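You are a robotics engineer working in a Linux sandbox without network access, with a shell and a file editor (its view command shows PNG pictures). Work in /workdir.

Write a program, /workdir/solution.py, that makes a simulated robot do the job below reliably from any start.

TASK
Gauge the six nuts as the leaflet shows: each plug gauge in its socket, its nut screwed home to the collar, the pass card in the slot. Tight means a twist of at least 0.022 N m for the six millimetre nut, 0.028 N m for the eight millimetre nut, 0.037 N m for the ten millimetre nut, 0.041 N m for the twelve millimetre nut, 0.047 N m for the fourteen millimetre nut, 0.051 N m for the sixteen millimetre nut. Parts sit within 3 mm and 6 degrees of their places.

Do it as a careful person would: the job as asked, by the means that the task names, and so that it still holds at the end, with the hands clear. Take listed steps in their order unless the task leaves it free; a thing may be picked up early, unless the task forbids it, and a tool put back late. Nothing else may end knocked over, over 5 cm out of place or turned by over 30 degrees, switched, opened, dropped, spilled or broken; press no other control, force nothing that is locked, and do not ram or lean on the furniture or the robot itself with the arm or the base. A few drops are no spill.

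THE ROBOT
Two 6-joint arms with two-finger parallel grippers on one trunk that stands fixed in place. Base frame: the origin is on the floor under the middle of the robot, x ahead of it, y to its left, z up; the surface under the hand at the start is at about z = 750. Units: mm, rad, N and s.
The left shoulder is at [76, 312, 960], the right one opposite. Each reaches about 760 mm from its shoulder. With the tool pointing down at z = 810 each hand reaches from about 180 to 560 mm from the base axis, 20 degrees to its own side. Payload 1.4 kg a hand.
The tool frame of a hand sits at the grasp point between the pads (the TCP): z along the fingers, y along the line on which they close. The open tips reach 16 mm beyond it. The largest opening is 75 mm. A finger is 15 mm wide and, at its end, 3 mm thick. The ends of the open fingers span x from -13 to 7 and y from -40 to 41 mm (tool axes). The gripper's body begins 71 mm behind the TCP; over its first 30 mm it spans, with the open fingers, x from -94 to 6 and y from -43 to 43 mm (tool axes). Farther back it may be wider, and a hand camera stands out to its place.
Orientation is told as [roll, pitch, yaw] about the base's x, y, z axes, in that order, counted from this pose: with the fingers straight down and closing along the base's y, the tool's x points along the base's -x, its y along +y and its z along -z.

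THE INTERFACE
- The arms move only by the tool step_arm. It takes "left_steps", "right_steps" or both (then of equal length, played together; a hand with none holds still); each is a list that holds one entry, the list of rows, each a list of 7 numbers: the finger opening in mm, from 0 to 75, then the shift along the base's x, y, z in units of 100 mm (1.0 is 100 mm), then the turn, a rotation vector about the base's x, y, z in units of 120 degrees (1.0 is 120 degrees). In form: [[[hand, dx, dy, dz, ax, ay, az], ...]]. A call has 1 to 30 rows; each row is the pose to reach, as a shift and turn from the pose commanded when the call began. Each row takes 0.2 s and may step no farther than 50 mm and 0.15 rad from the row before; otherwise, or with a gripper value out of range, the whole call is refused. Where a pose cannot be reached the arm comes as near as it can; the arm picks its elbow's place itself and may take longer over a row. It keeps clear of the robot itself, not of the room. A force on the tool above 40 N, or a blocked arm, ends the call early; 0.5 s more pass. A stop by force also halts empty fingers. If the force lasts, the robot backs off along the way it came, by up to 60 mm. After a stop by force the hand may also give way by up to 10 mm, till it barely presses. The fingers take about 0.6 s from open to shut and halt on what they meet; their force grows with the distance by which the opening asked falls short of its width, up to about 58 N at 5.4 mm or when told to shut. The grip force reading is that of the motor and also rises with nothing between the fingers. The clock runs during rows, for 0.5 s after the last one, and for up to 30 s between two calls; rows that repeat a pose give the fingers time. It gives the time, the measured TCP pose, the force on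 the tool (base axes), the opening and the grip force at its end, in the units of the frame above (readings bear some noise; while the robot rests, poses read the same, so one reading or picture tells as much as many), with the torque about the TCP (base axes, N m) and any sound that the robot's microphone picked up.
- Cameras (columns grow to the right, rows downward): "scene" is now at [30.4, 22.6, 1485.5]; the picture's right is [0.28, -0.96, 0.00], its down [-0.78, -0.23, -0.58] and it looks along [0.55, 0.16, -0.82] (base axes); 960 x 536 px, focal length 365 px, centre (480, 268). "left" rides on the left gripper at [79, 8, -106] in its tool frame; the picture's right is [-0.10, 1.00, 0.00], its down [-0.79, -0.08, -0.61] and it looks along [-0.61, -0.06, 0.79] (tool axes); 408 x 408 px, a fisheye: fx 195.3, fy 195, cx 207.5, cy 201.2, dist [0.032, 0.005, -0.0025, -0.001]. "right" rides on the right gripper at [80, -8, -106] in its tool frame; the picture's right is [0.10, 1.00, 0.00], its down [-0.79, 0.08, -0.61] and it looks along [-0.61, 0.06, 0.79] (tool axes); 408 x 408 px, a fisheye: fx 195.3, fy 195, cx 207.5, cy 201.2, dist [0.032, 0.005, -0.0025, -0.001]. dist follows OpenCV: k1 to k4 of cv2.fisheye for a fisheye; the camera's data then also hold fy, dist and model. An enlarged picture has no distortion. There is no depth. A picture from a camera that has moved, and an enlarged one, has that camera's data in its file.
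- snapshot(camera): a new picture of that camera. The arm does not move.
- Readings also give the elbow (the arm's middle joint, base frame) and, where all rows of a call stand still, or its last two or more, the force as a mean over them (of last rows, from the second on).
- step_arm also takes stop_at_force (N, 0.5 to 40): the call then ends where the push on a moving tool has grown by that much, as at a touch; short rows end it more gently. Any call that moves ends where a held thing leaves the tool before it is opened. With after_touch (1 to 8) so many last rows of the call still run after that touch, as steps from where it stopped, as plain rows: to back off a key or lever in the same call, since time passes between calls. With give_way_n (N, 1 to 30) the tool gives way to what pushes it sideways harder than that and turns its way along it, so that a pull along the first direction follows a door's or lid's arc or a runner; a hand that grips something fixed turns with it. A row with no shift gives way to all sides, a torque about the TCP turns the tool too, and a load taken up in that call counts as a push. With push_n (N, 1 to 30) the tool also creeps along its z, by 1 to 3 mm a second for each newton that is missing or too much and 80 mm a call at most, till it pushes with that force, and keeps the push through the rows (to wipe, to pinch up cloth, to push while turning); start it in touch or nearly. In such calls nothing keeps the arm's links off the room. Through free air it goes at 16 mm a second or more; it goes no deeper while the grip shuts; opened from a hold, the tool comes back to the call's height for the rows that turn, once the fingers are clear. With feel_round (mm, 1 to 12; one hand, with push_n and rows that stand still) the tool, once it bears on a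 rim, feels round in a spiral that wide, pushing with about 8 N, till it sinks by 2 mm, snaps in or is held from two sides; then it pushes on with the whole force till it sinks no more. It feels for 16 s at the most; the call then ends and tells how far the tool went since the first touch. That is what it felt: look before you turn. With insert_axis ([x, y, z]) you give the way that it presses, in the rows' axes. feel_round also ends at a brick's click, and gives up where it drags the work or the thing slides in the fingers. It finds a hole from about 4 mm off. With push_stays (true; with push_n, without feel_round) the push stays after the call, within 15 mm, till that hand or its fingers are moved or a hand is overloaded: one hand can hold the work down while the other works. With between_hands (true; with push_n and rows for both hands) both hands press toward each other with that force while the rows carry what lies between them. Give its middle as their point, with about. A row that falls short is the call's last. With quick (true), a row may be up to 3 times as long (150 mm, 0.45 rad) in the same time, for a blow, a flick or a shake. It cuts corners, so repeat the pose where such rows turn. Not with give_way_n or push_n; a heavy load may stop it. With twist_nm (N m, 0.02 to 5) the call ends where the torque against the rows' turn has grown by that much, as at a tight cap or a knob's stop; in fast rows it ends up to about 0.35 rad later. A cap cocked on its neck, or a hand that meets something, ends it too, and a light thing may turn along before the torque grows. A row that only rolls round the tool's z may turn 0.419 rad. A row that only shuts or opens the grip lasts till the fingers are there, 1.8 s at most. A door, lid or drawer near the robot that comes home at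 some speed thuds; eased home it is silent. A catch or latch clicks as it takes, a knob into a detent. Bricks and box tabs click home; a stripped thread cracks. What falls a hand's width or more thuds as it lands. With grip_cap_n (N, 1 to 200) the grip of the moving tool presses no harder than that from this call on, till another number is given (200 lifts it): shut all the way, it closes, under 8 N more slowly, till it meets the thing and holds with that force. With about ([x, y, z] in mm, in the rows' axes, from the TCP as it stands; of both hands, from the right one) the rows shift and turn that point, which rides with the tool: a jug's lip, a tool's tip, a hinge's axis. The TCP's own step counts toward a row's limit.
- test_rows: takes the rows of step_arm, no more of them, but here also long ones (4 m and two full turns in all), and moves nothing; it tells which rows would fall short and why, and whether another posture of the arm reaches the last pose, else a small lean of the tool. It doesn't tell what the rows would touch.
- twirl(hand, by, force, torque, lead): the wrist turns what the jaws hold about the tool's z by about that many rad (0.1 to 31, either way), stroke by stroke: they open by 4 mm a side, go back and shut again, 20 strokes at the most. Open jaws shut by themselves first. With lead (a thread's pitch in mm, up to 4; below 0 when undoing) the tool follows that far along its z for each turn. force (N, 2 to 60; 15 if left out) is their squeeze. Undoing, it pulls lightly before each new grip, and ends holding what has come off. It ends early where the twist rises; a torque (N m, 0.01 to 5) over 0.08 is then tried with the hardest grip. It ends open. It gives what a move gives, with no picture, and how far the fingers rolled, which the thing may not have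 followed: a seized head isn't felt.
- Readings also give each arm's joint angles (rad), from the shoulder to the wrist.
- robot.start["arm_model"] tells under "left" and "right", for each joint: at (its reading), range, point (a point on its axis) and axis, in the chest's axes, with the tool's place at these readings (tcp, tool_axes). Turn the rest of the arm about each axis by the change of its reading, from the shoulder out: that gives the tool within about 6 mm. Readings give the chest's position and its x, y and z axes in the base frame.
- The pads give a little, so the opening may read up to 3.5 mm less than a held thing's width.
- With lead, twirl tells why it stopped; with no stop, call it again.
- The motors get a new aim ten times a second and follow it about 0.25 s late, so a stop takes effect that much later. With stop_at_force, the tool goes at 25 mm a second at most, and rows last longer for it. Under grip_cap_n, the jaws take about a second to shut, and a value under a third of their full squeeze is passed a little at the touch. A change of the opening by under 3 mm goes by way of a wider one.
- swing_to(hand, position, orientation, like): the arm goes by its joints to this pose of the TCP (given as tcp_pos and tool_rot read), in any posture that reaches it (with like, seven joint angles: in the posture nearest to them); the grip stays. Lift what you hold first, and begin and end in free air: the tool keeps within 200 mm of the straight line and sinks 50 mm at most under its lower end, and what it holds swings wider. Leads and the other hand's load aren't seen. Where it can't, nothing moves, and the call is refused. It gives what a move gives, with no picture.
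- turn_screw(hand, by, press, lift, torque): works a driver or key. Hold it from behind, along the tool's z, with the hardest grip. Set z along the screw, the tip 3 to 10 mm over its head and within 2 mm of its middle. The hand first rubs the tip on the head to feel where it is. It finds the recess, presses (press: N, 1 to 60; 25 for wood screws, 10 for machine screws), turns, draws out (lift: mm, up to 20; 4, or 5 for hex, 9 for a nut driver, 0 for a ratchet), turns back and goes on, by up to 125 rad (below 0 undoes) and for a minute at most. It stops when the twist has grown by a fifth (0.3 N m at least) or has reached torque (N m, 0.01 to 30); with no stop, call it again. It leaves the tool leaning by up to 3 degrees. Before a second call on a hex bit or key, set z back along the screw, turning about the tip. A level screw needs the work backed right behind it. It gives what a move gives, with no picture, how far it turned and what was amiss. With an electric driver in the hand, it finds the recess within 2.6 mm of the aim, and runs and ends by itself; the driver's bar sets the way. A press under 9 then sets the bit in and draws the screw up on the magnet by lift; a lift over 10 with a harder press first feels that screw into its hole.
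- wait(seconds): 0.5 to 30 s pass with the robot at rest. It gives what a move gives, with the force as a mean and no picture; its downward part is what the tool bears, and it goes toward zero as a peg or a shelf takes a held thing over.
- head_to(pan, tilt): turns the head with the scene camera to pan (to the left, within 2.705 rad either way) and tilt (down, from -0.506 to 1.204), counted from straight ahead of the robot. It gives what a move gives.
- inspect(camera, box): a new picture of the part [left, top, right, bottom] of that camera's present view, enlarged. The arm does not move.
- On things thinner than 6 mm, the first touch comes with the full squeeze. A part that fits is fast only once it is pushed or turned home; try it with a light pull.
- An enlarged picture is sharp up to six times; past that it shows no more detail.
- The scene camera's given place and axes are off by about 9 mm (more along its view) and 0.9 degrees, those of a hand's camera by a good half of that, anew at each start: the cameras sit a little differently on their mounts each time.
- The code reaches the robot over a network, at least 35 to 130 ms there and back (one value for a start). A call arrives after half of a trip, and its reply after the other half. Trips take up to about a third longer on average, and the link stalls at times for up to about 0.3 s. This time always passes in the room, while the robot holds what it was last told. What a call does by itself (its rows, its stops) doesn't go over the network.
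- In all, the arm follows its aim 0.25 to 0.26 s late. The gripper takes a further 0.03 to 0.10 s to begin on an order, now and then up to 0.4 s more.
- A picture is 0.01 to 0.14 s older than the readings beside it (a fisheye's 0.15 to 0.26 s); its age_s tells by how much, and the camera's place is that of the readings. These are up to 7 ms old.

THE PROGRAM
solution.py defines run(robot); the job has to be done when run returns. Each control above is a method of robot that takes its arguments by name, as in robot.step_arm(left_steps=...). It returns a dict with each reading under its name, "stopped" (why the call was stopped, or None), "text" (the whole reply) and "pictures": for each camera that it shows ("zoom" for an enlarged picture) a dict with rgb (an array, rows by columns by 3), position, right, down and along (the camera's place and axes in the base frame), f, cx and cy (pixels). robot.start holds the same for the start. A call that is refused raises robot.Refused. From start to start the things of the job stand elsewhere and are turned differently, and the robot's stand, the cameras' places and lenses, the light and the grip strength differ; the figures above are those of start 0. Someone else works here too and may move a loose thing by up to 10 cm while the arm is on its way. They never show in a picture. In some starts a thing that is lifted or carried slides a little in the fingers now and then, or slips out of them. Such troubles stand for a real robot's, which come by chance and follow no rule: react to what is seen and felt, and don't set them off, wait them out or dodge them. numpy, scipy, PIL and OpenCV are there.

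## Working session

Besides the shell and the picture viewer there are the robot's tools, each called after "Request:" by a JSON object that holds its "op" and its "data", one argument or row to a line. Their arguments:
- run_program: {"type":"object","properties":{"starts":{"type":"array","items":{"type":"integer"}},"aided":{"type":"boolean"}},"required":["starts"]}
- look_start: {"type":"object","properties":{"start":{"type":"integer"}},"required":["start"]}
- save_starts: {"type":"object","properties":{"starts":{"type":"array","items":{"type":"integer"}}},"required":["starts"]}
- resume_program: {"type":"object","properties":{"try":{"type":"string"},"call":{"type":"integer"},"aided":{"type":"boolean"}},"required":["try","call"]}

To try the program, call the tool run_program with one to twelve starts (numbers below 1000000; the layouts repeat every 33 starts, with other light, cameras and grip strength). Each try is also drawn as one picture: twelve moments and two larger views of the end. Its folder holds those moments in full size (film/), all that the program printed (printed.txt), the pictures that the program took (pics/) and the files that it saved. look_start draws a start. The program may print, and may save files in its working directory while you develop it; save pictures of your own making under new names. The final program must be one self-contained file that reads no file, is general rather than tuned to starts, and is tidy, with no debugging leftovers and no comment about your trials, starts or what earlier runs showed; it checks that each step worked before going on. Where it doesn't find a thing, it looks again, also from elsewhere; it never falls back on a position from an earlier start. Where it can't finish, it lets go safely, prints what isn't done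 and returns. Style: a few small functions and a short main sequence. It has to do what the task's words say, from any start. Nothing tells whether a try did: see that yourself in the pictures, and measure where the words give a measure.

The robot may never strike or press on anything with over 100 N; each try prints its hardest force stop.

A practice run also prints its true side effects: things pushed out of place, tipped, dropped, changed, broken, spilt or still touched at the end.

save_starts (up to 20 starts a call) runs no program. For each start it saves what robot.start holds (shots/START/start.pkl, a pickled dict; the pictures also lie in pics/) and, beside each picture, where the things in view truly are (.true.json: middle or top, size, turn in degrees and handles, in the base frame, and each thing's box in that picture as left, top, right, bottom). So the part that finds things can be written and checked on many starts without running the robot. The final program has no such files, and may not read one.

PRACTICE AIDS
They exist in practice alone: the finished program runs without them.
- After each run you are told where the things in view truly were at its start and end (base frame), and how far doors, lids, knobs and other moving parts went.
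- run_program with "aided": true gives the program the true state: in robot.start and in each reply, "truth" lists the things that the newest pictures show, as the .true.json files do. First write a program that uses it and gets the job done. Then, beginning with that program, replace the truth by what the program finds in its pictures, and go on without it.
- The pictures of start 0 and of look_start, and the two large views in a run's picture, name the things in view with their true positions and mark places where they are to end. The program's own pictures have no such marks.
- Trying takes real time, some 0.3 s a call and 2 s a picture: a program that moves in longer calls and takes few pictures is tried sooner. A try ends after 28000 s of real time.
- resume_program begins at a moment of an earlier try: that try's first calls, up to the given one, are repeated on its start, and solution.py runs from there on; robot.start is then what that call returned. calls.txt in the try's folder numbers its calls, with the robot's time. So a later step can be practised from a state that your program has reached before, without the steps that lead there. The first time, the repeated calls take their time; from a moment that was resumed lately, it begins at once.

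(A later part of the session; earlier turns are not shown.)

```bash
cd /workdir/dev; cat p3_vision.py p4_survey.py
```

```text
# ---------------------------------------------------------------- fitting shapes to pictures

class View:
    """One undistorted picture. Its `pose` is where the camera is believed to be."""

    def __init__(self, picture):
        self.pose = pose(picture["position"])
        axes = np.array([picture["right"], picture["down"], picture["along"]]).T
        self.pose[:3, :3] = Rotation.from_matrix(axes).as_matrix()
        self.focal, self.centre = picture["f"], np.array([picture["cx"], picture["cy"]]) - .5
        self.image = cv2.GaussianBlur(np.float32(picture["rgb"]), (0, 0), .7)
        self.size = np.array(self.image.shape[1::-1])

    def project(self, points):
        return points[..., :2] / np.maximum(points[..., 2:], 1) * self.focal + self.centre

    def pixels(self, points):
        return self.project(apply(inv(self.pose), points))

    def colours(self, pixels):
        pixels = np.float32(pixels)
        return cv2.remap(self.image, pixels[..., 0], pixels[..., 1], cv2.INTER_LINEAR, borderMode=cv2.BORDER_REPLICATE)

    def inside(self, pixels, margin=3):
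        return ((pixels > margin) & (pixels < self.size - 1 - margin)).all(-1)

    def nearest_edges(self, pixels, normals, reach):
        """How far along each normal the likeliest edge lies, and its contrast."""
        steps = np.arange(-reach - 2, reach + 2.1, .5)
        rays = pixels[:, None] + steps[:, None] * normals[:, None]
        profile = sum(self.colours(rays + k * normals[:, None, ::-1] * (-1, 1)) for k in (-1.2, 0, 1.2)) / 3
        slope, steps = norm(profile[:, 4:] - profile[:, :-4], axis=2) / 2, steps[3:-3]
        before, here, after = slope[:, :-2], slope[:, 1:-1], slope[:, 2:]
        merit = (here >= before) * (here > after) * here / (here + 15) * np.exp(-.85 * (steps / reach) ** 2)
        best = np.arange(len(pixels)), merit.argmax(1)
        between = .25 * (before - after)[best] / np.minimum((before + after - 2 * here)[best], -1e-6)
        found = merit[best] > 0
        return np.where(found, steps[best[1]] + between, 0), found * here[best]

    def edge_maps(self, blur):
        """For eight directions, how near each pixel is to an edge that faces that way."""
        gx, gy = (cv2.Sobel(self.image, cv2.CV_32F, *order) / 8 for order in ((1, 0), (0, 1)))
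        xx, xy, yy = (gx * gx).sum(2), (gx * gy).sum(2), (gy * gy).sum(2)
        disc = cv2.getStructuringElement(cv2.MORPH_ELLIPSE, (2 * int(blur) + 1,) * 2)
        maps = []
        for c, s in np.float32([(np.cos(a), np.sin(a)) for a in np.arange(8) * np.pi / 8]):
            power = xx * c * c + 2 * xy * c * s + yy * s * s
            strength = (power / (xx + yy + 1e-3)) ** 4 * power / (power + 25)
            maps.append(cv2.GaussianBlur(cv2.dilate(strength, disc), (0, 0), blur))
        return np.array(maps) - np.mean(maps, 0)


def hidden(points, eye, body, margin):
    """Which sight lines pass through the body, grown by the margin."""
    to_body = inv(body.pose)
    points, eye = apply(to_body, points), apply(to_body, eye)
    blocked = np.zeros(len(points), bool)
    for planes in body.planes:
        start = points @ planes[:, :3].T + planes[:, 3] - margin
        rate = (eye - points) @ planes[:, :3].T + 1e-9
        enter = np.where(rate < 0, -start / rate, 0).max(1).clip(0)
        blocked |= enter < np.where(rate > 0, -start / rate, 1).min(1).clip(None, 1)
    return blocked


def visible_edges(view, body, others, margin=0):
    """Pairs of neighbouring points on the body's edges in sight, in the body's frame."""
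    eye = view.pose[:3, 3]
    local, along = body.outline(eye)
    points = apply(body.pose, local)
    keep = view.inside(view.pixels(points), 3 - margin) & (apply(inv(view.pose), points)[:, 2] > 30)
    keep[keep] = ~hidden(points[keep], eye, body, -body.skin)
    for other in others:
        if other is not body and other.pose is not None:
            keep[keep] = ~hidden(points[keep], eye, other, -.3 if other.name in ("holder", "tray", "fixture") else 1)
    return local[keep], local[keep] + .1 * along[keep]


def match_edges(view, body, others, reach):
    """The body's edge points in sight, with the pixel, normal and weight of the edge found for each."""
    local, ahead = visible_edges(view, body, others)
    if not len(local):
        return local, np.zeros((0, 2)), np.zeros((0, 2)), np.zeros(0)
    pixels = view.pixels(apply(body.pose, local))
    normals = unit(view.pixels(apply(body.pose, ahead)) - pixels)[:, ::-1] * (1, -1)
    offset, contrast = view.nearest_edges(pixels, normals, reach)
    return local, pixels + offset[:, None] * normals, normals, (contrast > 2) * contrast / (contrast + 8)


def align(views, loose, others, camera=None, reaches=(10, 6, 4, 2.5, 2)):
    """Move the camera (within the spread `camera`) and the bodies in `loose` ({body: spread, or None
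    to hold it}) till their edges lie on those in the views, which were all taken from one place."""
    spreads = {key: np.array(s, float) for key, s in [("camera", camera), *loose.items()] if s is not None}
    free = {key: np.flatnonzero(s) for key, s in spreads.items()}
    origin = {"camera": views[0].pose, **{body: body.pose for body in loose}}
    spread = np.concatenate([spreads[key][free[key]] for key in free])
    turned = {view: inv(view.pose) @ views[0].pose for view in views}

    def poses(x):
        moved, used = dict(origin), 0
        for key, index in free.items():
            step = np.zeros(6)
            step[index], used = x[used:used + len(index)], used + len(index)
            pivot = getattr(key, "pivot", 0)
            moved[key] = origin[key] @ up(pivot) @ nudge(step) @ up(-pivot)
        return moved

    def misfit(x):
        moved = poses(x)
        to_camera = inv(moved["camera"])
        return np.concatenate([weight * ((view.project(apply(turned[view] @ to_camera @ moved[body], local)) - found)
                                         * normals).sum(1) for view, body, (local, found, normals, weight) in matches])

    x = np.zeros(len(spread))
    for reach in reaches:
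        matches = [(view, body, match_edges(view, body, others, reach)) for view in views for body in loose]
        x = solve(misfit, x, spread, reach / 4)
        moved = poses(x)
        for view in views:
            view.pose = moved["camera"] @ inv(turned[view])
        for body in loose:
            body.pose = moved[body]


def agreement(views, body, others):
    """The share of the body's edge points in sight that lie on an edge, and their number."""
    hits = []
    for view in views:
        local, found, _, weight = match_edges(view, body, others, 3)
        hits += list((norm(view.pixels(apply(body.pose, local)) - found, axis=1) < 1.2) & (weight > 0))
    return sum(hits) / max(len(hits), 1), len(hits)


def search(view, bodies, others, centre, spread, blurs=(8, 5, 3, 2)):
    """The rigid move of the bodies, about the frame `centre`, that lays most of their edges on the view's."""
    pairs = [[apply(inv(centre) @ body.pose, p) for p in visible_edges(view, body, others, 40)] for body in bodies]
    points, ahead = (np.vstack(p) for p in zip(*pairs))
    chosen = RANDOM.permutation(len(points))[:200]
    to_camera, moves = inv(view.pose) @ centre, np.zeros((1, 6))
    for blur, scale, count in zip(blurs, (1, .3, .12, .05), (4000, 2000, 1500, 1000)):
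        moves = moves[RANDOM.integers(len(moves), size=count)] + RANDOM.normal(size=(count, 6)) * spread * scale
        turns = (to_camera[:3, :3] @ Rotation.from_rotvec(moves[:, 3:]).as_matrix()).transpose(0, 2, 1)
        a, b = (view.project(p[chosen] @ turns + apply(to_camera, moves[:, None, :3])) for p in (points, ahead))
        facing = np.round(np.arctan2(a[..., 0] - b[..., 0], b[..., 1] - a[..., 1]) * 8 / np.pi).astype(int) % 8
        column, row = np.clip(np.round(a), 0, view.size - 1).astype(int).transpose(2, 0, 1)
        score = (view.edge_maps(blur)[facing, row, column] * view.inside(a, 0)).sum(1)
        moves = moves[np.argsort(-score)[:30]]
    return centre @ nudge(moves[0]) @ inv(centre)


# ---------------------------------------------------------------- finding the things from the head

class Trouble(Exception):
    """A step did not work."""


ON_TABLE = (5, 5, 0, 0, 0, .05)
IN_HOLE = (.7, .7, 0, .012, .012, .05)
ON_STUD = (.15, .15, 1, 0, 0, .1)
BENCH_GREEN = (35, 110, 90)
LOOKS = {"fixture": ((220, 130), (140, 140, 140), FIXTURE_TOP),
         "holder": ((110, 220), (215, 160, 100), HOLDER_TOP),
         "tray": ((146, 206), (235, 230, 220), 12)}


def top_view(view, height, step=4):
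    """The bench as seen from straight above, with the x and y of each pixel."""
    grid = np.stack(np.meshgrid(np.arange(130., 830, step), np.arange(-750., 550, step), indexing="ij"), -1)
    points = np.dstack([grid, np.full(grid.shape[:2], TABLE + height)])
    pixels = view.pixels(points)
    return np.where(view.inside(pixels)[..., None], view.colours(pixels), np.float32(BENCH_GREEN)), grid


def likely_places(view, name, step=4):
    """Poses at which a slab of the thing's size and colour stands out from the bench, best first."""
    (width, length), colour, height = LOOKS[name]
    image, grid = top_view(view, height, step)
    half = 36
    offsets = np.stack(np.meshgrid(*[np.arange(-half, half + 1.) * step] * 2, indexing="ij"), -1)
    green = image[..., 1] - np.maximum(image[..., 0], image[..., 2] * .9)
    bench = cv2.GaussianBlur(np.float32(green > .08 * image[..., 1]), (0, 0), 1)
    tint = unit(image + 1) - unit(np.float32(colour))
    alike = np.exp(-(tint ** 2).sum(2) / .03) * np.minimum(image.mean(2) / np.mean(colour) * 1.6, 1) * (1 - bench)
    scores = []
    for angle in np.arange(0, 180, 5) * DEG:
        outside = (np.abs(offsets @ spin(angle)[:2, :2]) - (width / 2, length / 2)).max(2)
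        slab, border = np.float32(outside < 0), np.float32((outside > 0) & (outside < 20))
        scores.append(cv2.filter2D(np.float32(alike), -1, slab / slab.sum() - .7 * border / border.sum()))
    score, angles, places = np.max(scores, 0), np.argmax(scores, 0) * 5 * DEG, []
    for _ in range(4):
        best = np.unravel_index(score.argmax(), score.shape)
        places.append(pose((*grid[best], TABLE), (0, 0, angles[best])))
        score[norm(grid - grid[best], axis=2) < 100] = -1
    return places


class Bench:
    """What stands where. The head camera's view of the bench sets the frame for everything."""

    def __init__(self, robot):
        self.robot, self.correction = robot, np.eye(4)
        self.fixture, self.holder, self.tray, self.card = make_fixture(), make_holder(), make_tray(), make_card()
        self.gauges = {size: make_gauge(size) for size in SIZES}
        self.nuts = {size: make_nut(size) for size in SIZES}
        self.holes = {self.card: CARD_HOLE, **{self.gauges[size]: HOLES[size] for size in SIZES}}
        self.sockets = {self.card: SLOT, **{self.gauges[size]: SOCKETS[size] for size in SIZES}}
        self.in_holder, self.on_tray = list(self.holes), list(self.nuts.values())
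        self.things = [self.fixture, self.holder, self.tray, self.card, *self.gauges.values(), *self.on_tray]
        self.fitted, self.wide = [], None

    def group(self, base):
        """The base and the parts that stand still on it."""
        return [base, *{self.holder: self.in_holder, self.tray: self.on_tray}.get(base, ())]

    def base_of(self, part):
        return self.holder if part in self.in_holder else self.tray if part in self.on_tray else self.fixture

    def play(self, part):
        return IN_HOLE if part in self.in_holder else ON_STUD if part in self.fitted else ON_TABLE

    def take(self, part):
        (self.in_holder if part in self.holes else self.on_tray).remove(part)

    def hole(self, part):
        return self.holder.pose @ pose((*self.holes[part], HOLE_FLOOR))

    def socket(self, part):
        return self.fixture.pose @ pose((*self.sockets[part], SOCKET_FLOOR))

    def view(self, reply, name):
        view = View(reply["pictures"][name])
        view.pose = self.correction @ view.pose
        return view

    def look(self):
        self.wide = self.view(self.robot.snapshot(camera="scene"), "scene")

    def close_up(self, points):
        pixels = self.wide.pixels(points)
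        low, high = (np.clip(p, 0, self.wide.size) for p in (pixels.min(0) - 6, pixels.max(0) + 6))
        if (high - low).min() < 5:
            raise Trouble("a thing lies outside the head camera's view")
        return self.view(self.robot.inspect(camera="scene", box=[*map(float, low), *map(float, high)]), "zoom")

    def put(self, base, place):
        base.pose = place
        if base is self.holder:
            for part in self.in_holder:
                part.pose = self.hole(part)

    def find(self, base):
        """Find the fixture, the holder or the tray. Returns a close view of it."""
        width, length = LOOKS[base.name][0]
        for place in likely_places(self.wide, base.name):
            view = self.close_up(apply(place, prism(rectangle(width, length, 0), 70)))
            trials = []
            for way_round in (place, place @ spin(np.pi)):
                self.put(base, way_round)
                group = [base, *self.in_holder] if base is self.holder else [base]
                self.put(base, search(view, group, self.things, base.pose, (5, 5, 5, 0, 0, .05), (6, 4, 3, 2)) @ base.pose)
                align([view], {base: (3, 3, 10, .02, .02, .03)}, self.things)
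                self.put(base, base.pose)
                trials.append((np.mean([agreement([view], body, self.things)[0] for body in group[:1] + group]), base.pose))
            quality, found = max(trials, key=lambda trial: trial[0])
            if quality > .5:
                eye, top = view.pose[:3, 3], found[:3, 3]
                on_table = eye + (top - eye) * (TABLE - eye[2]) / (top[2] - eye[2])
                self.put(base, pose(on_table, (0, 0, heading_of(found))))
                return view
        base.pose = None
        raise Trouble(f"the {base.name} was not found")

    def survey(self):
        """Find everything, and level the head camera by the things that stand on the bench."""
        self.look()
        bases = (self.fixture, self.holder, self.tray)
        views = [self.find(base) for base in bases]
        before = views[0].pose
        align(views, dict.fromkeys(bases, (20, 20, 0, 0, 0, .03)), self.things, (9, 9, 9, .015, .015, .015), (12, 8, 5, 3, 2))
        self.correction = views[0].pose @ inv(before) @ self.correction
        self.find_parts(*views[1:])

    def review(self):
        """Find the loose things again, and any part that has dropped."""
        self.look()
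        views = [self.find(base) for base in (self.holder, self.tray)]
        align(views, dict.fromkeys((self.holder, self.tray), ON_TABLE), self.things)
        for part in self.holes:
            if part.pose is None and not self.stands_at(part, self.socket(part), self.fitted):
                self.stands_at(part, self.hole(part), self.in_holder)
        for size, nut in self.nuts.items():
            if nut.pose is None and nut not in self.on_tray:
                gauge = self.gauges[size]
                if not self.stands_at(nut, gauge.pose @ up(gauge.length - PITCH[size]), self.fitted):
                    self.on_tray.append(nut)
        self.find_parts(*views)

    def stands_at(self, part, place, group):
        """If the part is seen there, at whatever angle, it joins the group."""
        view, trials = self.close_up(apply(place, prism(rectangle(90, 90, 0), 90))), []
        for angle in np.arange(4 if part.ways == 6 else 1) * 15 * DEG:
            part.pose = place @ spin(angle)
            align([view], {part: (1, 1, .5, .03, .03, .15)}, self.things, reaches=(5, 3, 2))
            trials.append((agreement([view], part, self.things)[0], part.pose))
        quality, found = max(trials, key=lambda trial: trial[0])
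        part.pose = found if quality > .6 else None
        group += [part] * int(quality > .6)
        return quality > .6

    def find_parts(self, holder_view, tray_view):
        self.put(self.holder, self.holder.pose)
        if self.in_holder:
            align([holder_view], dict.fromkeys(self.in_holder, IN_HOLE), self.things, reaches=(4, 2.5, 2))
        trials = self.standing_nuts(tray_view)
        if not self.sort_nuts(trials):
            for corner in rectangle(170, 210, 0):
                trials += self.standing_nuts(self.close_up(apply(self.tray.pose, corner + prism(rectangle(190, 230, 0), 50))))
            self.sort_nuts(trials)

    def standing_nuts(self, view):
        """Fit each loose nut to each dark bore over the tray or the bench."""
        eye, grey, trials = view.pose[:3, 3], view.image.mean(2), []
        dark = np.uint8(grey < .42 * cv2.dilate(grey, np.ones((25, 25))))
        _, _, boxes, centres = cv2.connectedComponentsWithStats(cv2.morphologyEx(dark, cv2.MORPH_OPEN, np.ones((3, 3))))
        others = [thing for thing in self.things if thing not in self.on_tray]
        for (_, _, width, _, _), centre in zip(boxes[1:], centres[1:]):
            ray = view.pose[:3, :3] @ (*((centre - view.centre) / view.focal), 1)
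            for nut, floor in product(self.on_tray, (TRAY_FLOOR, 0)):
                depth = (TABLE + floor + nut.length - eye[2]) / ray[2]
                foot = eye + ray * depth - (0, 0, nut.length)
                on_tray = (np.abs(apply(inv(self.tray.pose), foot)[:2]) < (70, 100)).all()
                if .6 < width * depth / view.focal / nut.size < 1.5 and on_tray == (floor > 0):
                    for angle in np.arange(4) * 15 * DEG:
                        nut.pose = pose(foot, (0, 0, angle))
                        align([view], {nut: (1.5, 1.5, 0, 0, 0, .2)}, others, reaches=(4, 2.5, 2))
                        quality, count = agreement([view], nut, others)
                        trials.append((quality * min(count / 60, 1), nut, nut.pose, view))
        return trials

    def sort_nuts(self, trials):
        """Give each loose nut the place that it fits best. Returns whether all have one."""
        found = {}
        for quality, nut, place, view in sorted(trials, key=lambda trial: -trial[0]):
            top = self.wide.pixels(apply(place, (0, 0, nut.length)))
            if quality > .45 and nut not in found and all(norm(top - other[1]) > 2.5 for other in found.values()):
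                found[nut] = place, top, view
        for nut in self.on_tray:
            nut.pose = found[nut][0] if nut in found else None
        for nut, (_, _, view) in found.items():
            align([view], {nut: (1, 1, 0, 0, 0, .1)}, self.things, reaches=(3, 2, 2))
        return len(found) == len(self.on_tray)

    def obstacles(self, *apart_from):
        """The things in the way, with a wall to the right of the tray, where boxes stand."""
        wall = Body("wall", [np.zeros((0, 7))], [prism(rectangle(600, 200, 0), 240)])
        wall.pose = pose((600, apply(self.tray.pose, self.tray.corners)[:, 1].min() - 140, TABLE))
        return [thing for thing in self.things if thing not in apart_from] + [wall]
```

```bash
cd /workdir/dev; cat p5_arm.py p6_plan.py
```

```text
# ---------------------------------------------------------------- the arms

DOWN = np.diag([-1., 1, -1, 1])
LOWEST = np.array([-2.5, -1.536, .5, -1.536, -1.536, -2.059])
HIGHEST = np.array([2.5, 2.059, 3.054, 1.536, 1.536, 2.059])
USUAL = np.array([0, .5, 1.6, .4, 0, 0])
WRIST = np.array([-44, 0, -166.3])
BENCH_CENTRE = pose((450, 0, 820))
BASE_PLAY = .12 * DEG
GRIP = np.array([1., 0, 7])


def hand_pose(point, heading, lean):
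    """The fingers point down, and lean out towards the heading."""
    return pose(point, (0, 0, heading)) @ pose(turn=(0, -lean, 0)) @ DOWN


def tool_of(side, joints):
    yaw, shoulder, elbow, pitch, sway, roll = joints
    return (pose((60, 300 * side, 960), (0, 0, yaw)) @ pose((20, 0, 0), (0, shoulder, 0))
            @ pose((0, 0, 264), (0, elbow - np.pi / 2, 0)) @ pose((245, 0, 60), (0, pitch - np.pi / 2, 0))
            @ pose((0, 0, -74), (sway, 0, 0)) @ spin(roll) @ DOWN @ pose(-WRIST))


def joints_of(side, tool):
    x, y, z = apply(tool, WRIST) - (60, 300 * side, 960)
    yaw = np.arctan2(y, x)
    R = spin(-yaw) @ tool @ DOWN
    pitch, sway, roll = np.arctan2(R[0, 2], R[2, 2]), -np.arcsin(R[1, 2]), np.arctan2(R[1, 0], R[1, 1])
    out, rise = np.hypot(x, y) - 20 + 74 * np.sin(pitch), z + 74 * np.cos(pitch)
    span, upper, fore = np.hypot(out, rise), 264, 252.24
    shoulder = np.arctan2(out, rise) - np.arccos(np.clip((upper ** 2 + span ** 2 - fore ** 2) / (2 * upper * span), -1, 1))
    elbow = np.pi + np.arctan2(60, 245) - np.arccos(np.clip((upper ** 2 + fore ** 2 - span ** 2) / (2 * upper * fore), -1, 1))
    return np.array([yaw, shoulder, elbow, pitch + np.pi - shoulder - elbow, sway, roll])


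def between(start, end):
    """Poses after the start, up to the end, that gather speed and lose it gently."""
    shift, swing = end[:3, 3] - start[:3, 3], as_vector(end @ inv(start))[3:]
    size = max(norm(shift) / 22, norm(swing) / .085)
    count = int(size + min(size, 1.5)) + 1
    return [pose(start[:3, 3] + shift * share, swing * share) @ pose(-start[:3, 3]) @ start
            for share in .5 - .5 * np.cos(np.pi * np.arange(1, count + 1) / count)]


class Arm:
    """An arm that learns from its camera how far the hand truly is from where the motors read it."""

    def __init__(self, robot, name):
        self.robot, self.name, self.side = robot, name, 1 if name == "left" else -1
        self.fingers = [make_finger(1), make_finger(-1)]
        self.mount, self.opening, self.held, self.in_hand = np.eye(4), 75, None, None
        self.errors = np.zeros(21)  # joint zeros, joint gains, the base's pose, the tool's shift
        self.doubt = np.diag(np.r_[.012, .012, .02, [.04] * 3, [.01] * 6, [9] * 3, .004, .004, .01, [2] * 3] ** 2)
        self.play, self.travel, self.joints, self.parked = 0, 0, None, True
        self.take(robot.start)
        self.aim, self.goal, self.trim = self.read, self.tool, np.zeros(6)
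        self.lens = View(robot.start["pictures"][name])
        self.camera = inv(self.read) @ self.lens.pose

    def take(self, reply):
        self.reply, self.gap = reply, reply[f"{self.name}_finger_gap"]
        self.force = np.array(reply[f"{self.name}_wrist_force"])
        turn = Rotation.from_euler("xyz", reply[f"{self.name}_tool_rot"]).as_rotvec()
        self.read = pose(reply[f"{self.name}_tcp_pos"], turn) @ DOWN
        self.pass_through(joints_of(self.side, self.read))
        self.update()

    def pass_through(self, joints):
        if self.joints is not None:
            self.play = np.clip(self.play - (joints - self.joints)[0], -BASE_PLAY, BASE_PLAY)
            self.travel += norm((joints - self.joints) * (500, 500, 400, 250, 200, 100))
        self.joints = joints

    def update(self):
        self.tool = self.true_tool(self.errors)
        for finger, side in zip(self.fingers, (1, -1)):
            finger.pose = self.tool @ pose((0, side * self.gap / 2, 0))
        if self.held:
            self.held.pose = self.tool @ self.in_hand

    def true_tool(self, errors):
        joints = self.joints + errors[:6] + errors[6:12] * (self.joints - USUAL) + np.eye(6)[0] * self.play
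        return BENCH_CENTRE @ nudge(errors[12:18]) @ inv(BENCH_CENTRE) @ tool_of(self.side, joints) @ pose(errors[18:])

    def joints_for(self, tool):
        """The readings at which the tool will truly be there."""
        errors = self.errors
        tool = BENCH_CENTRE @ inv(BENCH_CENTRE @ nudge(errors[12:18])) @ tool @ pose(-errors[18:])
        return USUAL + (joints_of(self.side, tool) - errors[:6] - USUAL) / (1 + errors[6:12])

    def learn(self, seen, limit):
        """Kalman update of the errors by a seen pose of the tool, unless it is too unlikely."""
        self.doubt[12:18, 12:18] += np.diag([.06] * 3 + [1.2e-4] * 3) ** 2 * (self.travel + 10)
        noise, prior, self.travel = np.diag([.2] * 3 + [.002] * 3) ** 2, self.errors, 0
        for _ in range(3):
            misfit = [as_vector(inv(seen) @ self.true_tool(self.errors + step)) for step in np.eye(22, 21) * 1e-4]
            J = (np.array(misfit[:-1]) - misfit[-1]).T / 1e-4
            expected = J @ self.doubt @ J.T + noise
            if misfit[-1] @ inv(expected + 30 * noise) @ misfit[-1] > limit ** 2:
                return False
            gain = self.doubt @ J.T @ inv(expected)
            self.errors = prior - gain @ (misfit[-1] + J @ (prior - self.errors))
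        self.doubt -= gain @ J @ self.doubt
        self.update()
        return True

    def rest(self):
        """Wait till the arm has stopped swaying."""
        for _ in range(8):
            before = self.read
            self.take(self.robot.wait(seconds=.5))
            if apart(before, self.read, 130) < .5:
                break

    def view(self, point, half):
        """An enlarged picture from the hand's camera, of so many pixels each side of the point."""
        ray = apply(inv(self.tool @ self.mount @ self.camera), point)
        angle = np.arctan2(norm(ray[:2]), ray[2])
        middle = unit(ray[:2]) * angle * (1 + .032 * angle ** 2) * self.lens.focal + self.lens.centre
        middle = np.clip(middle, half, self.lens.size - half)
        reply = self.robot.inspect(camera=self.name, box=[*map(float, middle - half), *map(float, middle + half)])
        view = View(reply["pictures"]["zoom"])
        view.on_hand = self.mount @ inv(self.read) @ view.pose
        view.pose = self.tool @ view.on_hand
        return view

    def calibrate(self):
        """Find how the camera sits on the hand from the half open fingers."""
        for opening, turn in ((50, 0), (58, .4), (44, -.4)):
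            self.go(self.tool @ spin(turn), opening=opening)
            self.rest()
            view = self.view(apply(self.tool, (-10, 0, -15)), 70)
            view.image = 255 * (view.image / 255) ** .6
            move = search(view, self.fingers, [], view.pose, (3, 3, 8, .005, .005, .005), (12, 6, 3, 2))
            view.pose = inv(move) @ view.pose
            align([view], dict.fromkeys(self.fingers), [], (3, 3, 7, .004, .004, .004))
            if min(agreement([view], finger, [])[0] for finger in self.fingers) > .7:
                self.mount = inv(self.tool) @ view.pose @ inv(view.on_hand) @ self.mount
                return
        raise Trouble(f"the {self.name} camera does not show its fingers")

    def row(self, aim, opening):
        return [float(opening), *(aim - self.aim)[:3, 3] / 100, *as_vector(aim @ inv(self.aim))[3:] / (120 * DEG)]

    def can_follow(self, path):
        rows = [self.row(tool_of(self.side, self.joints_for(tool)), self.opening) for tool in path]
        return "short" not in self.robot.test_rows(**{f"{self.name}_steps": [rows]})["text"]

    def follow(self, path, opening=None, **options):
        """Move the tool through these true poses, one a row."""
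        openings = np.broadcast_to(self.opening if opening is None else opening, len(path))
        targets = np.array([self.joints_for(tool) for tool in path])
        play, yaw = self.play, self.joints[0] + self.play
        for target in targets:
            play, yaw = np.clip(play - 3 * (target[0] - yaw), -BASE_PLAY, BASE_PLAY), target[0]
            target[0] -= play
        for first in range(0, len(path), 30):
            aims = [tool_of(self.side, target + self.trim) for target in targets[first:first + 30]]
            rows = [self.row(aim, width) for aim, width in zip(aims, openings[first:])]
            reply = self.robot.step_arm(**{f"{self.name}_steps": [rows]}, **options)
            for target in targets[first:first + 30]:
                if abs(target[0] - targets[-1, 0]) > .01:
                    self.pass_through(target)
            self.take(reply)
            self.aim, self.goal, self.opening = aims[-1], path[-1], rows[-1][0]
            if reply["stopped"] or "out of reach" in reply["text"]:
                self.aim, self.trim = self.read, np.zeros(6)
                raise Trouble(f"the {self.name} arm fell short ({reply['stopped'] or 'out of reach'})")

    def go(self, *goals, opening=None):
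        path = [self.tool]
        for goal in goals:
            path += between(path[-1], goal)
        self.follow(path[1:] + path[-1:], opening)

    def grip(self, opening, force=20):
        self.take(self.robot.step_arm(**{f"{self.name}_steps": [[[opening] + [0] * 6] * 3]}, grip_cap_n=force))
        self.opening = opening

    def hold(self, part):
        """The jaws have centred the part between them and turned its faces to theirs."""
        self.held, self.in_hand = part, inv(self.tool) @ part.pose
        self.in_hand = pose(turn=np.cross(self.in_hand[:3, 1], (0, 1, 0))) @ self.in_hand
        self.in_hand[1, 3] = 0
        part.pivot = apply(inv(self.in_hand), GRIP)[2]

    def loaded(self):
        return self.gap > self.held.width - 2

    def check_load(self):
        if self.held and not self.loaded():
            raise Trouble(f"the {self.held.name} has slipped out")

    def steer(self, goal, share=.8):
        """Offset the next commands by a share of what the soft joints miss the goal by."""
        self.trim = np.clip(self.trim + share * (self.joints_for(goal) - self.joints), -.028, .028)

    def settle(self, goal, within):
        """Go there and correct for sag and friction."""
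        for _ in range(7):
            self.go(goal)
            if apart(goal, self.tool, 60) < within:
                break
            self.steer(goal)
# ---------------------------------------------------------------- choosing grips

CRUISE = TABLE + 145


def cloud(corners, step=7):
    """Points all over a convex solid."""
    hull = ConvexHull(corners)
    points = [a + (b - a) * u + (c - a) * v for a, b, c in np.array(corners, float)[hull.simplices]
              for n in [int(max(norm(b - a), norm(c - a), norm(c - b)) / step) + 1]
              for u in np.arange(n + 1) / n for v in np.arange(n + 1) / n if u + v < 1.001]
    return np.array(points)[np.unique(np.round(np.array(points) / (.7 * step)), axis=0, return_index=True)[1]]


def block(low, high):
    return np.array([(x, y, z) for x in (low[0], high[0]) for y in (low[1], high[1]) for z in (low[2], high[2])])


FINGER_CLOUD = np.vstack([make_finger(1).corners, cloud(make_finger(1).corners[:8], 4), cloud(make_finger(1).corners[8:], 9)])
PALM_CLOUD = cloud(block((-94, -55, -150), (12, 55, -71)), 14)
CAMERA_CLOUD = cloud(block((-16, -16, -28), (16, 16, 2)))


def hand_cloud(arm, opening):
    finger = FINGER_CLOUD + (0, opening / 2, 0)
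    return np.vstack([finger, finger * (1, -1, 1), PALM_CLOUD, apply(arm.camera, CAMERA_CLOUD)])


def distance(points, body):
    local = apply(inv(body.pose), points)
    local = local[((local > body.corners.min(0) - 25) & (local < body.corners.max(0) + 25)).all(1)]
    return min((local @ planes[:, :3].T + planes[:, 3]).max(1).min(initial=25) for planes in body.planes)


def clearance(arm, tool, opening, things):
    points = apply(tool, hand_cloud(arm, opening))
    return min(points[:, 2].min() - TABLE, *(distance(points, thing) for thing in things if thing.pose is not None))


def reach_margin(arm, tool):
    joints = arm.joints_for(tool)
    return min((joints - LOWEST).min(), (HIGHEST - joints).min())


def grip_on(height, lean, turn=0):
    """The tool's pose in the frame of an upright part, holding it at that height."""
    return hand_pose((0, 0, height), turn, lean) @ pose(-GRIP)


HALF_GRIP = pose((-11, 0, 0)) @ grip_on(45, 45 * DEG)  # leaves the far half of the card to another hand


def ways_round(place, ways):
    return [place @ spin(2 * np.pi * k / ways) for k in range(ways)]


def bearing(arm, place):
    """How far the place's heading is from pointing away from the arm's shoulder."""
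    return wrap(heading_of(place) - np.arctan2(place[1, 3] - 300 * arm.side, place[0, 3] - 60))


def ease(arm, part, grip, places, things, sweep=(0,)):
    """The best of these poses of the part to have the hand at, with a merit in mm of room."""
    merits = []
    for place in places:
        tools = [place @ spin(angle) @ grip for angle in sweep]
        merit = 70 * min(reach_margin(arm, at) for tool in tools for at in (tool, up(40) @ tool))
        if merit > 0:
            merit = min(merit, 12, *(clearance(arm, tool, open_width(part, len(sweep) > 1), things) for tool in tools))
        merits.append(merit - 1.5 * abs(bearing(arm, place)))
    return max(merits), places[np.argmax(merits)]


def aloft(arm, tool):
    """A pose within reach above this one, at which the hand and its load pass over everything."""
    load = apply(arm.in_hand, arm.held.corners) if arm.held else FINGER_CLOUD
    outward = apply(spin(arm.joints_for(tool)[0]), (0, -1, 0))
    for lean in np.arange(0, .8, .05):
        raised = pose(tool[:3, 3], lean * outward) @ pose(-tool[:3, 3]) @ tool
        raised = up(CRUISE - apply(raised, load)[:, 2].min()) @ raised
        if reach_margin(arm, raised) > .08:
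            break
    return raised


def open_width(part, turning=False):
    return part.width * 1.16 + 11 if turning else part.width + 10


def grip_options(arms, bench, part, heights, targets, sweep=(0,), mate=None):
    """Best first: the arm, the grip, and which way round to take the part and to put it down."""
    things = bench.obstacles(part, mate)
    sources, options = ways_round(part.pose, part.ways), []
    # the card keeps its face to the front
    pairings = [([a], [b]) for a, b in zip(sources, targets)] if part is bench.card else [(sources, targets)]
    leans = np.arange(-20 if part is bench.card else 20, 70, 4) * DEG
    for arm, lean, height, (starts, ends) in product(arms, leans, heights, pairings):
        grip = grip_on(height, lean)
        taking, source = ease(arm, part, grip, starts, things)
        if taking > -5:
            putting, target = ease(arm, part, grip, ends, things, sweep)
            merit = min(taking, putting) + .1 * (taking + putting) - 3 * abs(lean - .4) - .1 * abs(height - heights[0])
            options.append((merit, arm, grip, source, target))
    return [option[1:] for option in sorted(options, key=lambda option: -option[0]) if option[0] > -3]
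```

```bash
cd /workdir/dev; cat p7_work.py p8_nuts.py p9_main.py
```

```text
# ---------------------------------------------------------------- seeing from the hand

IN_HAND = (.5, .7, 1, .004, .012, .002)
SLID = (2, .7, 8, .004, .02, .002)
IN_SOCKET = (.3, .3, .5, .012, .012, .04)


def refit(views, part, others, spread, wider=None):
    """Fit the part to the views; also seek it within the wider spread. Returns how well it fits."""
    before = part.pose
    align(views, {part: spread}, others, reaches=(5, 3, 2))
    quality, found = agreement(views, part, others)[0], part.pose
    if wider and quality < .93:
        part.pose = before
        part.pose = search(views[-1], [part], others, before @ up(part.pivot), wider) @ before
        align(views, {part: np.minimum(wider, np.multiply(spread, 3))}, others, reaches=(5, 3, 2))
        rival = agreement(views, part, others)[0]
        if rival > quality + .06:
            return rival
    part.pose = found
    return quality


def locate(views, bench, base, others, tool):
    """Where the views of the base put the tool, which is believed to be near this pose, and how well they fit."""
    anchors, trials = [thing for thing in bench.group(base) if thing.pose is not None], []
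    for doubt in (0, 1, 1, 1.7, 1.7):
        views[0].pose = tool @ views[0].on_hand
        if doubt:
            move = search(views[0], anchors, others, tool, doubt * np.repeat((6, .025), 3), (5 + doubt, 4, 3, 2))
            views[0].pose = inv(move) @ views[0].pose
        align(views[:1], dict.fromkeys(anchors), others, (6, 6, 6, .04, .04, .04), (10, 6, 4))
        views[1].pose = views[0].pose @ inv(views[0].on_hand) @ views[1].on_hand
        align(views, dict.fromkeys(anchors), others, (3, 3, 3, .02, .02, .02), (5, 3, 2))
        trials.append((agreement(views, base, others)[0], views[0].pose @ inv(views[0].on_hand)))
        quality, seen = max(trials, key=lambda trial: trial[0])
        if quality > .9 or quality > .75 and sum(apart(seen, other) < 1.5 for _, other in trials) > 1:
            break
    return seen, quality


def sight(arm, bench, base, point):
    """Correct the arm by two pictures of the base around the point, check its load, and return the pictures."""
    arm.rest()
    views, others = [arm.view(point - (0, 0, 45), 105), arm.view(point, 60)], bench.things + arm.fingers
    if base and agreement(views, base, others)[1] > 25:
        seen, quality = locate(views, bench, base, others, arm.tool)
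        if quality < .6 or not arm.learn(seen, np.inf if base is bench.fixture else 6):
            raise Trouble(f"the {base.name} is not where it was")
    for view in views:
        view.pose = arm.tool @ view.on_hand
    if arm.held:
        if refit(views, arm.held, others, IN_HAND, SLID) < .5:
            raise Trouble(f"the {arm.held.name} is not in the hand")
        arm.in_hand = inv(arm.tool) @ arm.held.pose
    return views


# ---------------------------------------------------------------- moving things

def resting(arm):
    return hand_pose((190, 480 * arm.side, 1000), 0, 0)


def gateway(arm):
    return hand_pose((300, 300 * arm.side, 1000), 0, .3)


def travel(arm, goal, opening=None):
    """Pass over everything to a place above the goal."""
    arm.go(gateway(arm) if arm.parked else aloft(arm, arm.tool), aloft(arm, goal), opening=opening)
    arm.parked = False
    arm.check_load()


def park(*arms):
    for arm in arms:
        if not arm.parked:
            arm.go(aloft(arm, arm.tool), gateway(arm), resting(arm))
            arm.parked = True


def rise(arm, height):
    """Go straight up, in steps that are steered."""
    start = arm.tool
    for step in np.minimum(np.arange(9, height + 45, 9), height):
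        arm.go(up(step) @ start)
        arm.steer(up(step) @ start, .6)
        if arm.tool[2, 3] - start[2, 3] > height - 2:
            break


def lower(arm, goal, clear, press=12):
    """Go straight down to the goal, steering while more than `clear` above it, or till the arm's spring
    is pressed in by `press` mm. Returns how far above the goal the tool has stopped."""
    aim = height = arm.tool[2, 3] - goal[2, 3]
    while height > .5 and height - aim < press:
        if height > clear:
            arm.steer(up(height) @ goal)
        step = 2 if abs(height - clear) < 6 else 4
        arm.follow([up(aim - step * share) @ goal for share in (.5, 1)])
        aim, height = aim - step, arm.tool[2, 3] - goal[2, 3]
    return height


def choose_grip(arms, bench, part, heights, targets, sweep=(0,), mate=None):
    """The best grip with which the arm keeps clear of the robot itself. The other arm is put away."""
    if part.pose is None:
        raise Trouble(f"the {part.name} was not found")
    for arm, grip, source, target in grip_options(arms, bench, part, heights, targets, sweep, mate):
        park(*(other for other in arms if other is not arm))
        tools = [pose((-8, 0, -4)) @ place @ grip for place in [source] + [target @ spin(angle) for angle in sweep]]
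        if arm.can_follow([gateway(arm), *(at for tool in tools for at in (aloft(arm, tool), tool))]):
            part.pose = source
            return arm, grip, target
    raise Trouble(f"there is no room to move the {part.name}")


def approach(arm, bench, part, grip, opening):
    """Bring the open fingers round the part, looking at it twice on the way."""
    base = bench.base_of(part)
    travel(arm, part.pose @ grip, opening)
    for height in (None, 40):
        if height:
            arm.settle(up(height) @ part.pose @ grip, 2)
        views = sight(arm, bench, base, apply(part.pose, (0, 0, .6 * part.length)))
        if refit(views, part, bench.things + arm.fingers, bench.play(part)) < .5:
            raise Trouble(f"the {part.name} is not where it was")
    arm.go(up(12) @ part.pose @ grip)
    arm.steer(up(12) @ part.pose @ grip)
    arm.settle(part.pose @ grip, 1.2)


def close_on(arm, part, force):
    arm.grip(0, force)
    if abs(arm.gap - part.width) > 1.5:
        raise Trouble(f"the {part.name} was not gripped squarely")


def pick(arm, bench, part):
    close_on(arm, part, 60 if part in bench.in_holder else 25)
    bench.take(part)
    part.origin = part.pose
    arm.hold(part)
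    rise(arm, 35)
    arm.check_load()


def release(arm):
    """Let the spring of the arm relax, then open the hand."""
    part, arm.held = arm.held, None
    part.pivot = 0
    arm.follow([arm.tool] * 2)
    arm.grip(open_width(part))


def hand_over(giver, taker, bench):
    """Pass the card on in the air between the arms."""
    card, meeting = giver.held, pose((350, 0, CRUISE), (0, 0, -giver.side * np.pi / 2))
    travel(giver, meeting @ inv(giver.in_hand))
    giver.settle(meeting @ inv(giver.in_hand), 2)
    sight(giver, bench, None, apply(card.pose, (0, 0, 35)))
    card.pose, taker.parked = card.pose @ spin(np.pi), False
    taker.go(gateway(taker), card.pose @ HALF_GRIP @ up(-80), opening=22)
    for back in (45, 25):
        taker.settle(card.pose @ HALF_GRIP @ up(-back), 2)
        views = sight(taker, bench, None, apply(card.pose, (0, 0, 35)))
        if refit(views, card, giver.fingers + taker.fingers, (2, 2, 2, .015, .015, .015), (4, 4, 4, .02, .02, .02)) < .5:
            raise Trouble("the card is not seen by the other hand")
    taker.settle(card.pose @ HALF_GRIP, 1.2)
    close_on(taker, card, 60)
    release(giver)
    taker.hold(card)
    giver.go(giver.tool @ up(-70), gateway(giver), resting(giver))
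    giver.parked = True


def insert(arm, bench, place):
    """Lower the held gauge or card into its socket or slot; where it meets the rim, try a little to one side."""
    part, depth = arm.held, FIXTURE_TOP - SOCKET_FLOOR
    point = apply(place, (0, 0, depth + 35))
    travel(arm, place @ inv(arm.in_hand))
    sight(arm, bench, bench.fixture, apply(part.pose, (0, 0, 15)))
    for aside in ((0, 0, 0), (2, 0, 0), (-2, 0, 0), (0, 1.5, 0), (0, -1.5, 0), (4, 0, 0), (-4, 0, 0)):
        arm.settle(up(depth + 14) @ place @ inv(arm.in_hand), 2)
        sight(arm, bench, bench.fixture, point)
        goal = place @ pose(aside) @ inv(arm.in_hand)
        arm.settle(up(depth + 8) @ goal, 1.2)
        if lower(arm, goal, depth + 1) < 4:
            break
        rise(arm, depth + 14 + (place - part.pose)[2, 3])
    else:
        raise Trouble(f"the {part.name} does not go in")
    release(arm)
    part.pose = place
    rise(arm, 30)
    views = sight(arm, bench, bench.fixture, point)
    quality = refit(views, part, bench.things + arm.fingers, IN_SOCKET)
    if quality < .5 or norm(as_vector(inv(place) @ part.pose) * (1, 1, 1, 30, 30, 10)) > 3:
        part.pose = None
        raise Trouble(f"the {part.name} is not seated")
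    bench.fitted.append(part)


def put_back(arm, bench):
    """Stand the held part where it was taken from."""
    part = arm.held
    travel(arm, part.origin @ inv(arm.in_hand))
    arm.settle(up(35) @ part.origin @ inv(arm.in_hand), 2)
    try:
        sight(arm, bench, bench.holder if part in bench.holes else bench.tray, part.pose[:3, 3])
    finally:
        lower(arm, part.origin @ inv(arm.in_hand), HOLDER_TOP - HOLE_FLOOR + 1, 8)
        release(arm)


def withdraw(arm):
    """Get clear after a mishap, keeping a part that is still in the hand."""
    if arm.held and not arm.loaded():
        arm.held.pose, arm.held.pivot, arm.held = None, 0, None
    if not arm.parked:
        arm.follow([arm.tool] * 2)
        if not arm.held:
            arm.grip(min(arm.gap + 10, 75))
        rise(arm, np.clip(CRUISE - arm.tool[2, 3], 0, 40))
        park(arm)


# ---------------------------------------------------------------- screwing the nuts on

SWEEP = 30 * DEG
FINGER_TIGHT = 12  # N of grip; the jaws ride up the flats at more than twice the twist that is asked for


def on_stud(gauge, height, heading):
    return pose(apply(gauge.pose, (0, 0, height)), (0, 0, heading))


def look_at_stud(arm, bench, gauge):
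    return sight(arm, bench, bench.fixture, apply(gauge.pose, (0, 0, gauge.length)))


def is_caught(arm, bench, gauge):
    """Pull lightly: a nut that is in the thread takes the gauge along."""
    standing, start = gauge.pose, arm.tool
    rise(arm, 6)
    views = look_at_stud(arm, bench, gauge)
    fits = []
    for lift in (0, arm.tool[2, 3] - start[2, 3]):
        gauge.pose = up(lift) @ standing
        fits.append(refit(views, gauge, bench.things + arm.fingers, (.5, .5, 1, .015, .015, .06)))
    gauge.pose = standing
    if fits[1] > fits[0]:
        lower(arm, start, np.inf, 8)
    return fits[1] > fits[0]


def start_thread(arm, bench, gauge, heading):
    """Set the held nut on the stud, and turn it under a light push till the thread has caught."""
    nut = arm.held

    def hand(height, turn):
        return on_stud(gauge, gauge.length + height, heading + turn) @ inv(arm.in_hand)

    travel(arm, hand(0, SWEEP))
    sight(arm, bench, bench.fixture, nut.pose[:3, 3])
    for _ in range(5):
        arm.settle(hand(12, SWEEP), 2)
        refit(look_at_stud(arm, bench, gauge), gauge, bench.things + arm.fingers, IN_SOCKET)
        arm.settle(hand(5, SWEEP), 1)
        lower(arm, hand(-3, SWEEP), 3.5, 11)
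        pressed = (arm.goal - hand(0, SWEEP))[2, 3]
        arm.follow([hand(pressed, turn) for turn in np.linspace(SWEEP, -SWEEP, 9)])
        if is_caught(arm, bench, gauge):
            release(arm)
            bench.fitted.append(nut)
            thread_left(arm, bench, gauge, nut)
            return rise(arm, 25)
        arm.go(hand(12, -SWEEP))
    raise Trouble(f"the {nut.name} does not catch the thread")


def thread_left(arm, bench, gauge, nut):
    """How far the nut is from the collar."""
    views, others = look_at_stud(arm, bench, gauge), bench.things + arm.fingers
    height = apply(inv(gauge.pose), nut.pose[:3, 3])[2]
    refit(views, gauge, others, IN_SOCKET)
    nut.pose = gauge.pose @ up(height) @ spin(heading_of(nut.pose) - heading_of(gauge.pose))
    if refit(views, nut, others, ON_STUD, (.2, .2, 3, 0, 0, .3)) < .5:
        raise Trouble(f"the {nut.name} is not on its gauge")
    return apply(inv(gauge.pose), nut.pose[:3, 3])[2] - COLLAR_TOP


def stroke(arm, nut, arc, careful):
    """Swing the open hand back and turn the nut on by a sixth. Returns whether it forced the jaws apart."""
    arm.follow(between(arm.goal, arc[0]) + arc, open_width(nut, True))
    arm.steer(arc[-1], .5)
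    if not careful:
        arm.follow(arc[-1:] * 2 + arc[::-1], 0, grip_cap_n=FINGER_TIGHT)
        return False
    arm.grip(0, FINGER_TIGHT)
    narrowest = arm.gap
    for first in range(len(arc) - 2, 0, -2):
        arm.follow([arc[first], arc[first - 1]])
        if arm.gap - narrowest > .05 * nut.width:
            return True
        narrowest = min(narrowest, arm.gap)
    return False


def flats_from(heading, nut, lowest):
    """The turn from that heading, not below the lowest, at which the jaws are square to the nut's flats."""
    return (heading_of(nut.pose) - heading - lowest) % (2 * SWEEP) + lowest


def screw_home(arm, bench, nut, grip, heading):
    """Run the nut down to the collar, slowly at the last, till it has twice refused to turn there."""
    gauge, advance, refusals = bench.gauges[nut.size], PITCH[nut.size] / 6, 0
    approach(arm, bench, nut, spin(heading - SWEEP - heading_of(nut.pose)) @ grip, open_width(nut, True))
    left = thread_left(arm, bench, gauge, nut)
    for _ in range(14):
        quick = 0 if refusals else int(np.clip((left - .5) / advance, 0, 12))
        for start in [min(flats_from(heading, nut, -.3), SWEEP)] + [SWEEP] * ((quick or 6) - 1):
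            arc = [on_stud(gauge, COLLAR_TOP + max(left, 0), heading + turn) @ grip for turn in np.linspace(-SWEEP, start, 9)]
            tight = stroke(arm, nut, arc, not quick)
            if tight:
                break
            left -= advance
        arm.grip(open_width(nut, True))
        nut.pose = on_stud(gauge, COLLAR_TOP + max(left, 0), heading_of(arm.tool @ inv(grip)))
        left = thread_left(arm, bench, gauge, nut)
        refusals = refusals + 1 if tight and left < .8 else 0
        if refusals == 2:
            return
    raise Trouble(f"the {nut.name} did not come tight at the collar")


def centre_gauge(arm, bench, nut, grip, heading):
    """Tightening has turned the gauge through the play of its socket: ease it back, together with its nut."""
    gauge = bench.gauges[nut.size]
    for allowed in (2.5, 2.5, 3.5, 5):
        off = wrap(heading_of(bench.fixture.pose) - heading_of(gauge.pose), 2 * SWEEP)
        if abs(off) < allowed * DEG:
            return
        square = heading + flats_from(heading, nut, -SWEEP - off / 2)
        arm.settle(on_stud(gauge, COLLAR_TOP, square) @ grip, 1.2)
        arm.grip(0, FINGER_TIGHT / 2)
        arm.go(on_stud(gauge, COLLAR_TOP, square + off) @ grip)
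        arm.grip(open_width(nut, True))
        gauge.pose, nut.pose = gauge.pose @ spin(off / 2), nut.pose @ spin(off / 2)
        thread_left(arm, bench, gauge, nut)
    raise Trouble(f"the {gauge.name} does not stand square in its socket")
# ---------------------------------------------------------------- the job

GAUGE_ORDER, NUT_ORDER = (16, 14, 12, 10, 8, 6), (12, 14, 16, 6, 8, 10)


def set_up(arms, bench):
    """Clear the head's view, find the things, and let each arm find itself over the fixture."""
    for arm in arms:
        arm.go(resting(arm), opening=50)
        arm.calibrate()
    bench.robot.head_to(pan=-.12, tilt=1.0)
    bench.survey()
    middle = apply(bench.fixture.pose, (0, 0, FIXTURE_TOP))
    for arm in arms:
        toward = middle - (60, 300 * arm.side, middle[2])
        travel(arm, hand_pose(middle - 90 * unit(toward), np.arctan2(toward[1], toward[0]), .35))
        sight(arm, bench, bench.fixture, middle + (0, 0, 30))
        park(arm)


def fetch(arms, bench, part, heights, targets, **room):
    """Have the part in a hand. Returns the arm and the best of the targets."""
    for arm in arms:
        if arm.held is part:
            things = bench.obstacles(part, room.get("mate"))
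            return arm, ease(arm, part, inv(arm.in_hand), targets, things, room.get("sweep", (0,)))[1]
    arm, grip, target = choose_grip(arms, bench, part, heights, targets, **room)
    approach(arm, bench, part, grip, open_width(part))
    pick(arm, bench, part)
    return arm, target


def seat_gauge(arms, bench, gauge):
    if gauge not in bench.fitted:
        arm, target = fetch(arms, bench, gauge, (46, 52), ways_round(bench.socket(gauge), 6))
        insert(arm, bench, target)


def seat_card(arms, bench, card):
    """Where neither arm reaches both the holder and the slot, the left passes the card to the right."""
    (left, right), targets = arms, ways_round(bench.socket(card), 2)
    if card in bench.in_holder and not grip_options(arms, bench, card, (50,), targets):
        park(right)
        approach(left, bench, card, HALF_GRIP, open_width(card))
        pick(left, bench, card)
    if left.held and ease(left, card, inv(left.in_hand), targets, bench.obstacles(card))[0] < -3:
        hand_over(left, right, bench)
    if card not in bench.fitted:
        arm, target = fetch(arms, bench, card, (50,), targets)
        insert(arm, bench, target)


def screw_on(arms, bench, nut):
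    gauge = bench.gauges[nut.size]
    height, targets = max(.6 * nut.length, 15), ways_round(gauge.pose @ up(COLLAR_TOP), 24)
    room = dict(sweep=(-SWEEP, 0, SWEEP), mate=gauge)
    if nut not in bench.fitted:
        arm, target = fetch(arms, bench, nut, (height, height + 3, height + 6), targets, **room)
        start_thread(arm, bench, gauge, heading_of(target))
    arm, grip, target = choose_grip(arms, bench, nut, (height,), targets, **room)
    screw_home(arm, bench, nut, grip, heading_of(target))
    centre_gauge(arm, bench, nut, grip, heading_of(target))
    rise(arm, 25)


def persist(arms, bench, step, part):
    """Do the step; after a mishap get clear, look at the bench again and take the step up anew."""
    for attempt in range(5):
        try:
            if attempt:
                for arm in reversed(arms):
                    withdraw(arm)
                bench.review()
            return step(arms, bench, part)
        except (Trouble, bench.robot.Refused) as trouble:
            print("Mishap:", trouble)
    raise Trouble(f"the {part.name} could not be fitted")


def stand_down(arms, bench):
    """End with empty hands, clear of everything."""
    for arm in reversed(arms):
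        for move in (withdraw, lambda arm: arm.held and put_back(arm, bench), withdraw):
            try:
                move(arm)
            except (Trouble, bench.robot.Refused) as trouble:
                print("Mishap:", trouble)


def run(robot):
    bench, arms = Bench(robot), [Arm(robot, "left"), Arm(robot, "right")]
    steps = [(seat_gauge, bench.gauges[size]) for size in GAUGE_ORDER]
    steps += [(screw_on, bench.nuts[size]) for size in NUT_ORDER] + [(seat_card, bench.card)]
    try:
        set_up(arms, bench)
        while steps:
            persist(arms, bench, *steps[0])
            steps.pop(0)
    except (Trouble, robot.Refused) as trouble:
        print("Stopped:", trouble)
    stand_down(arms, bench)
    print("Not done: " + ", ".join(part.name for _, part in steps) if steps else "All six nuts are gauged.")
```

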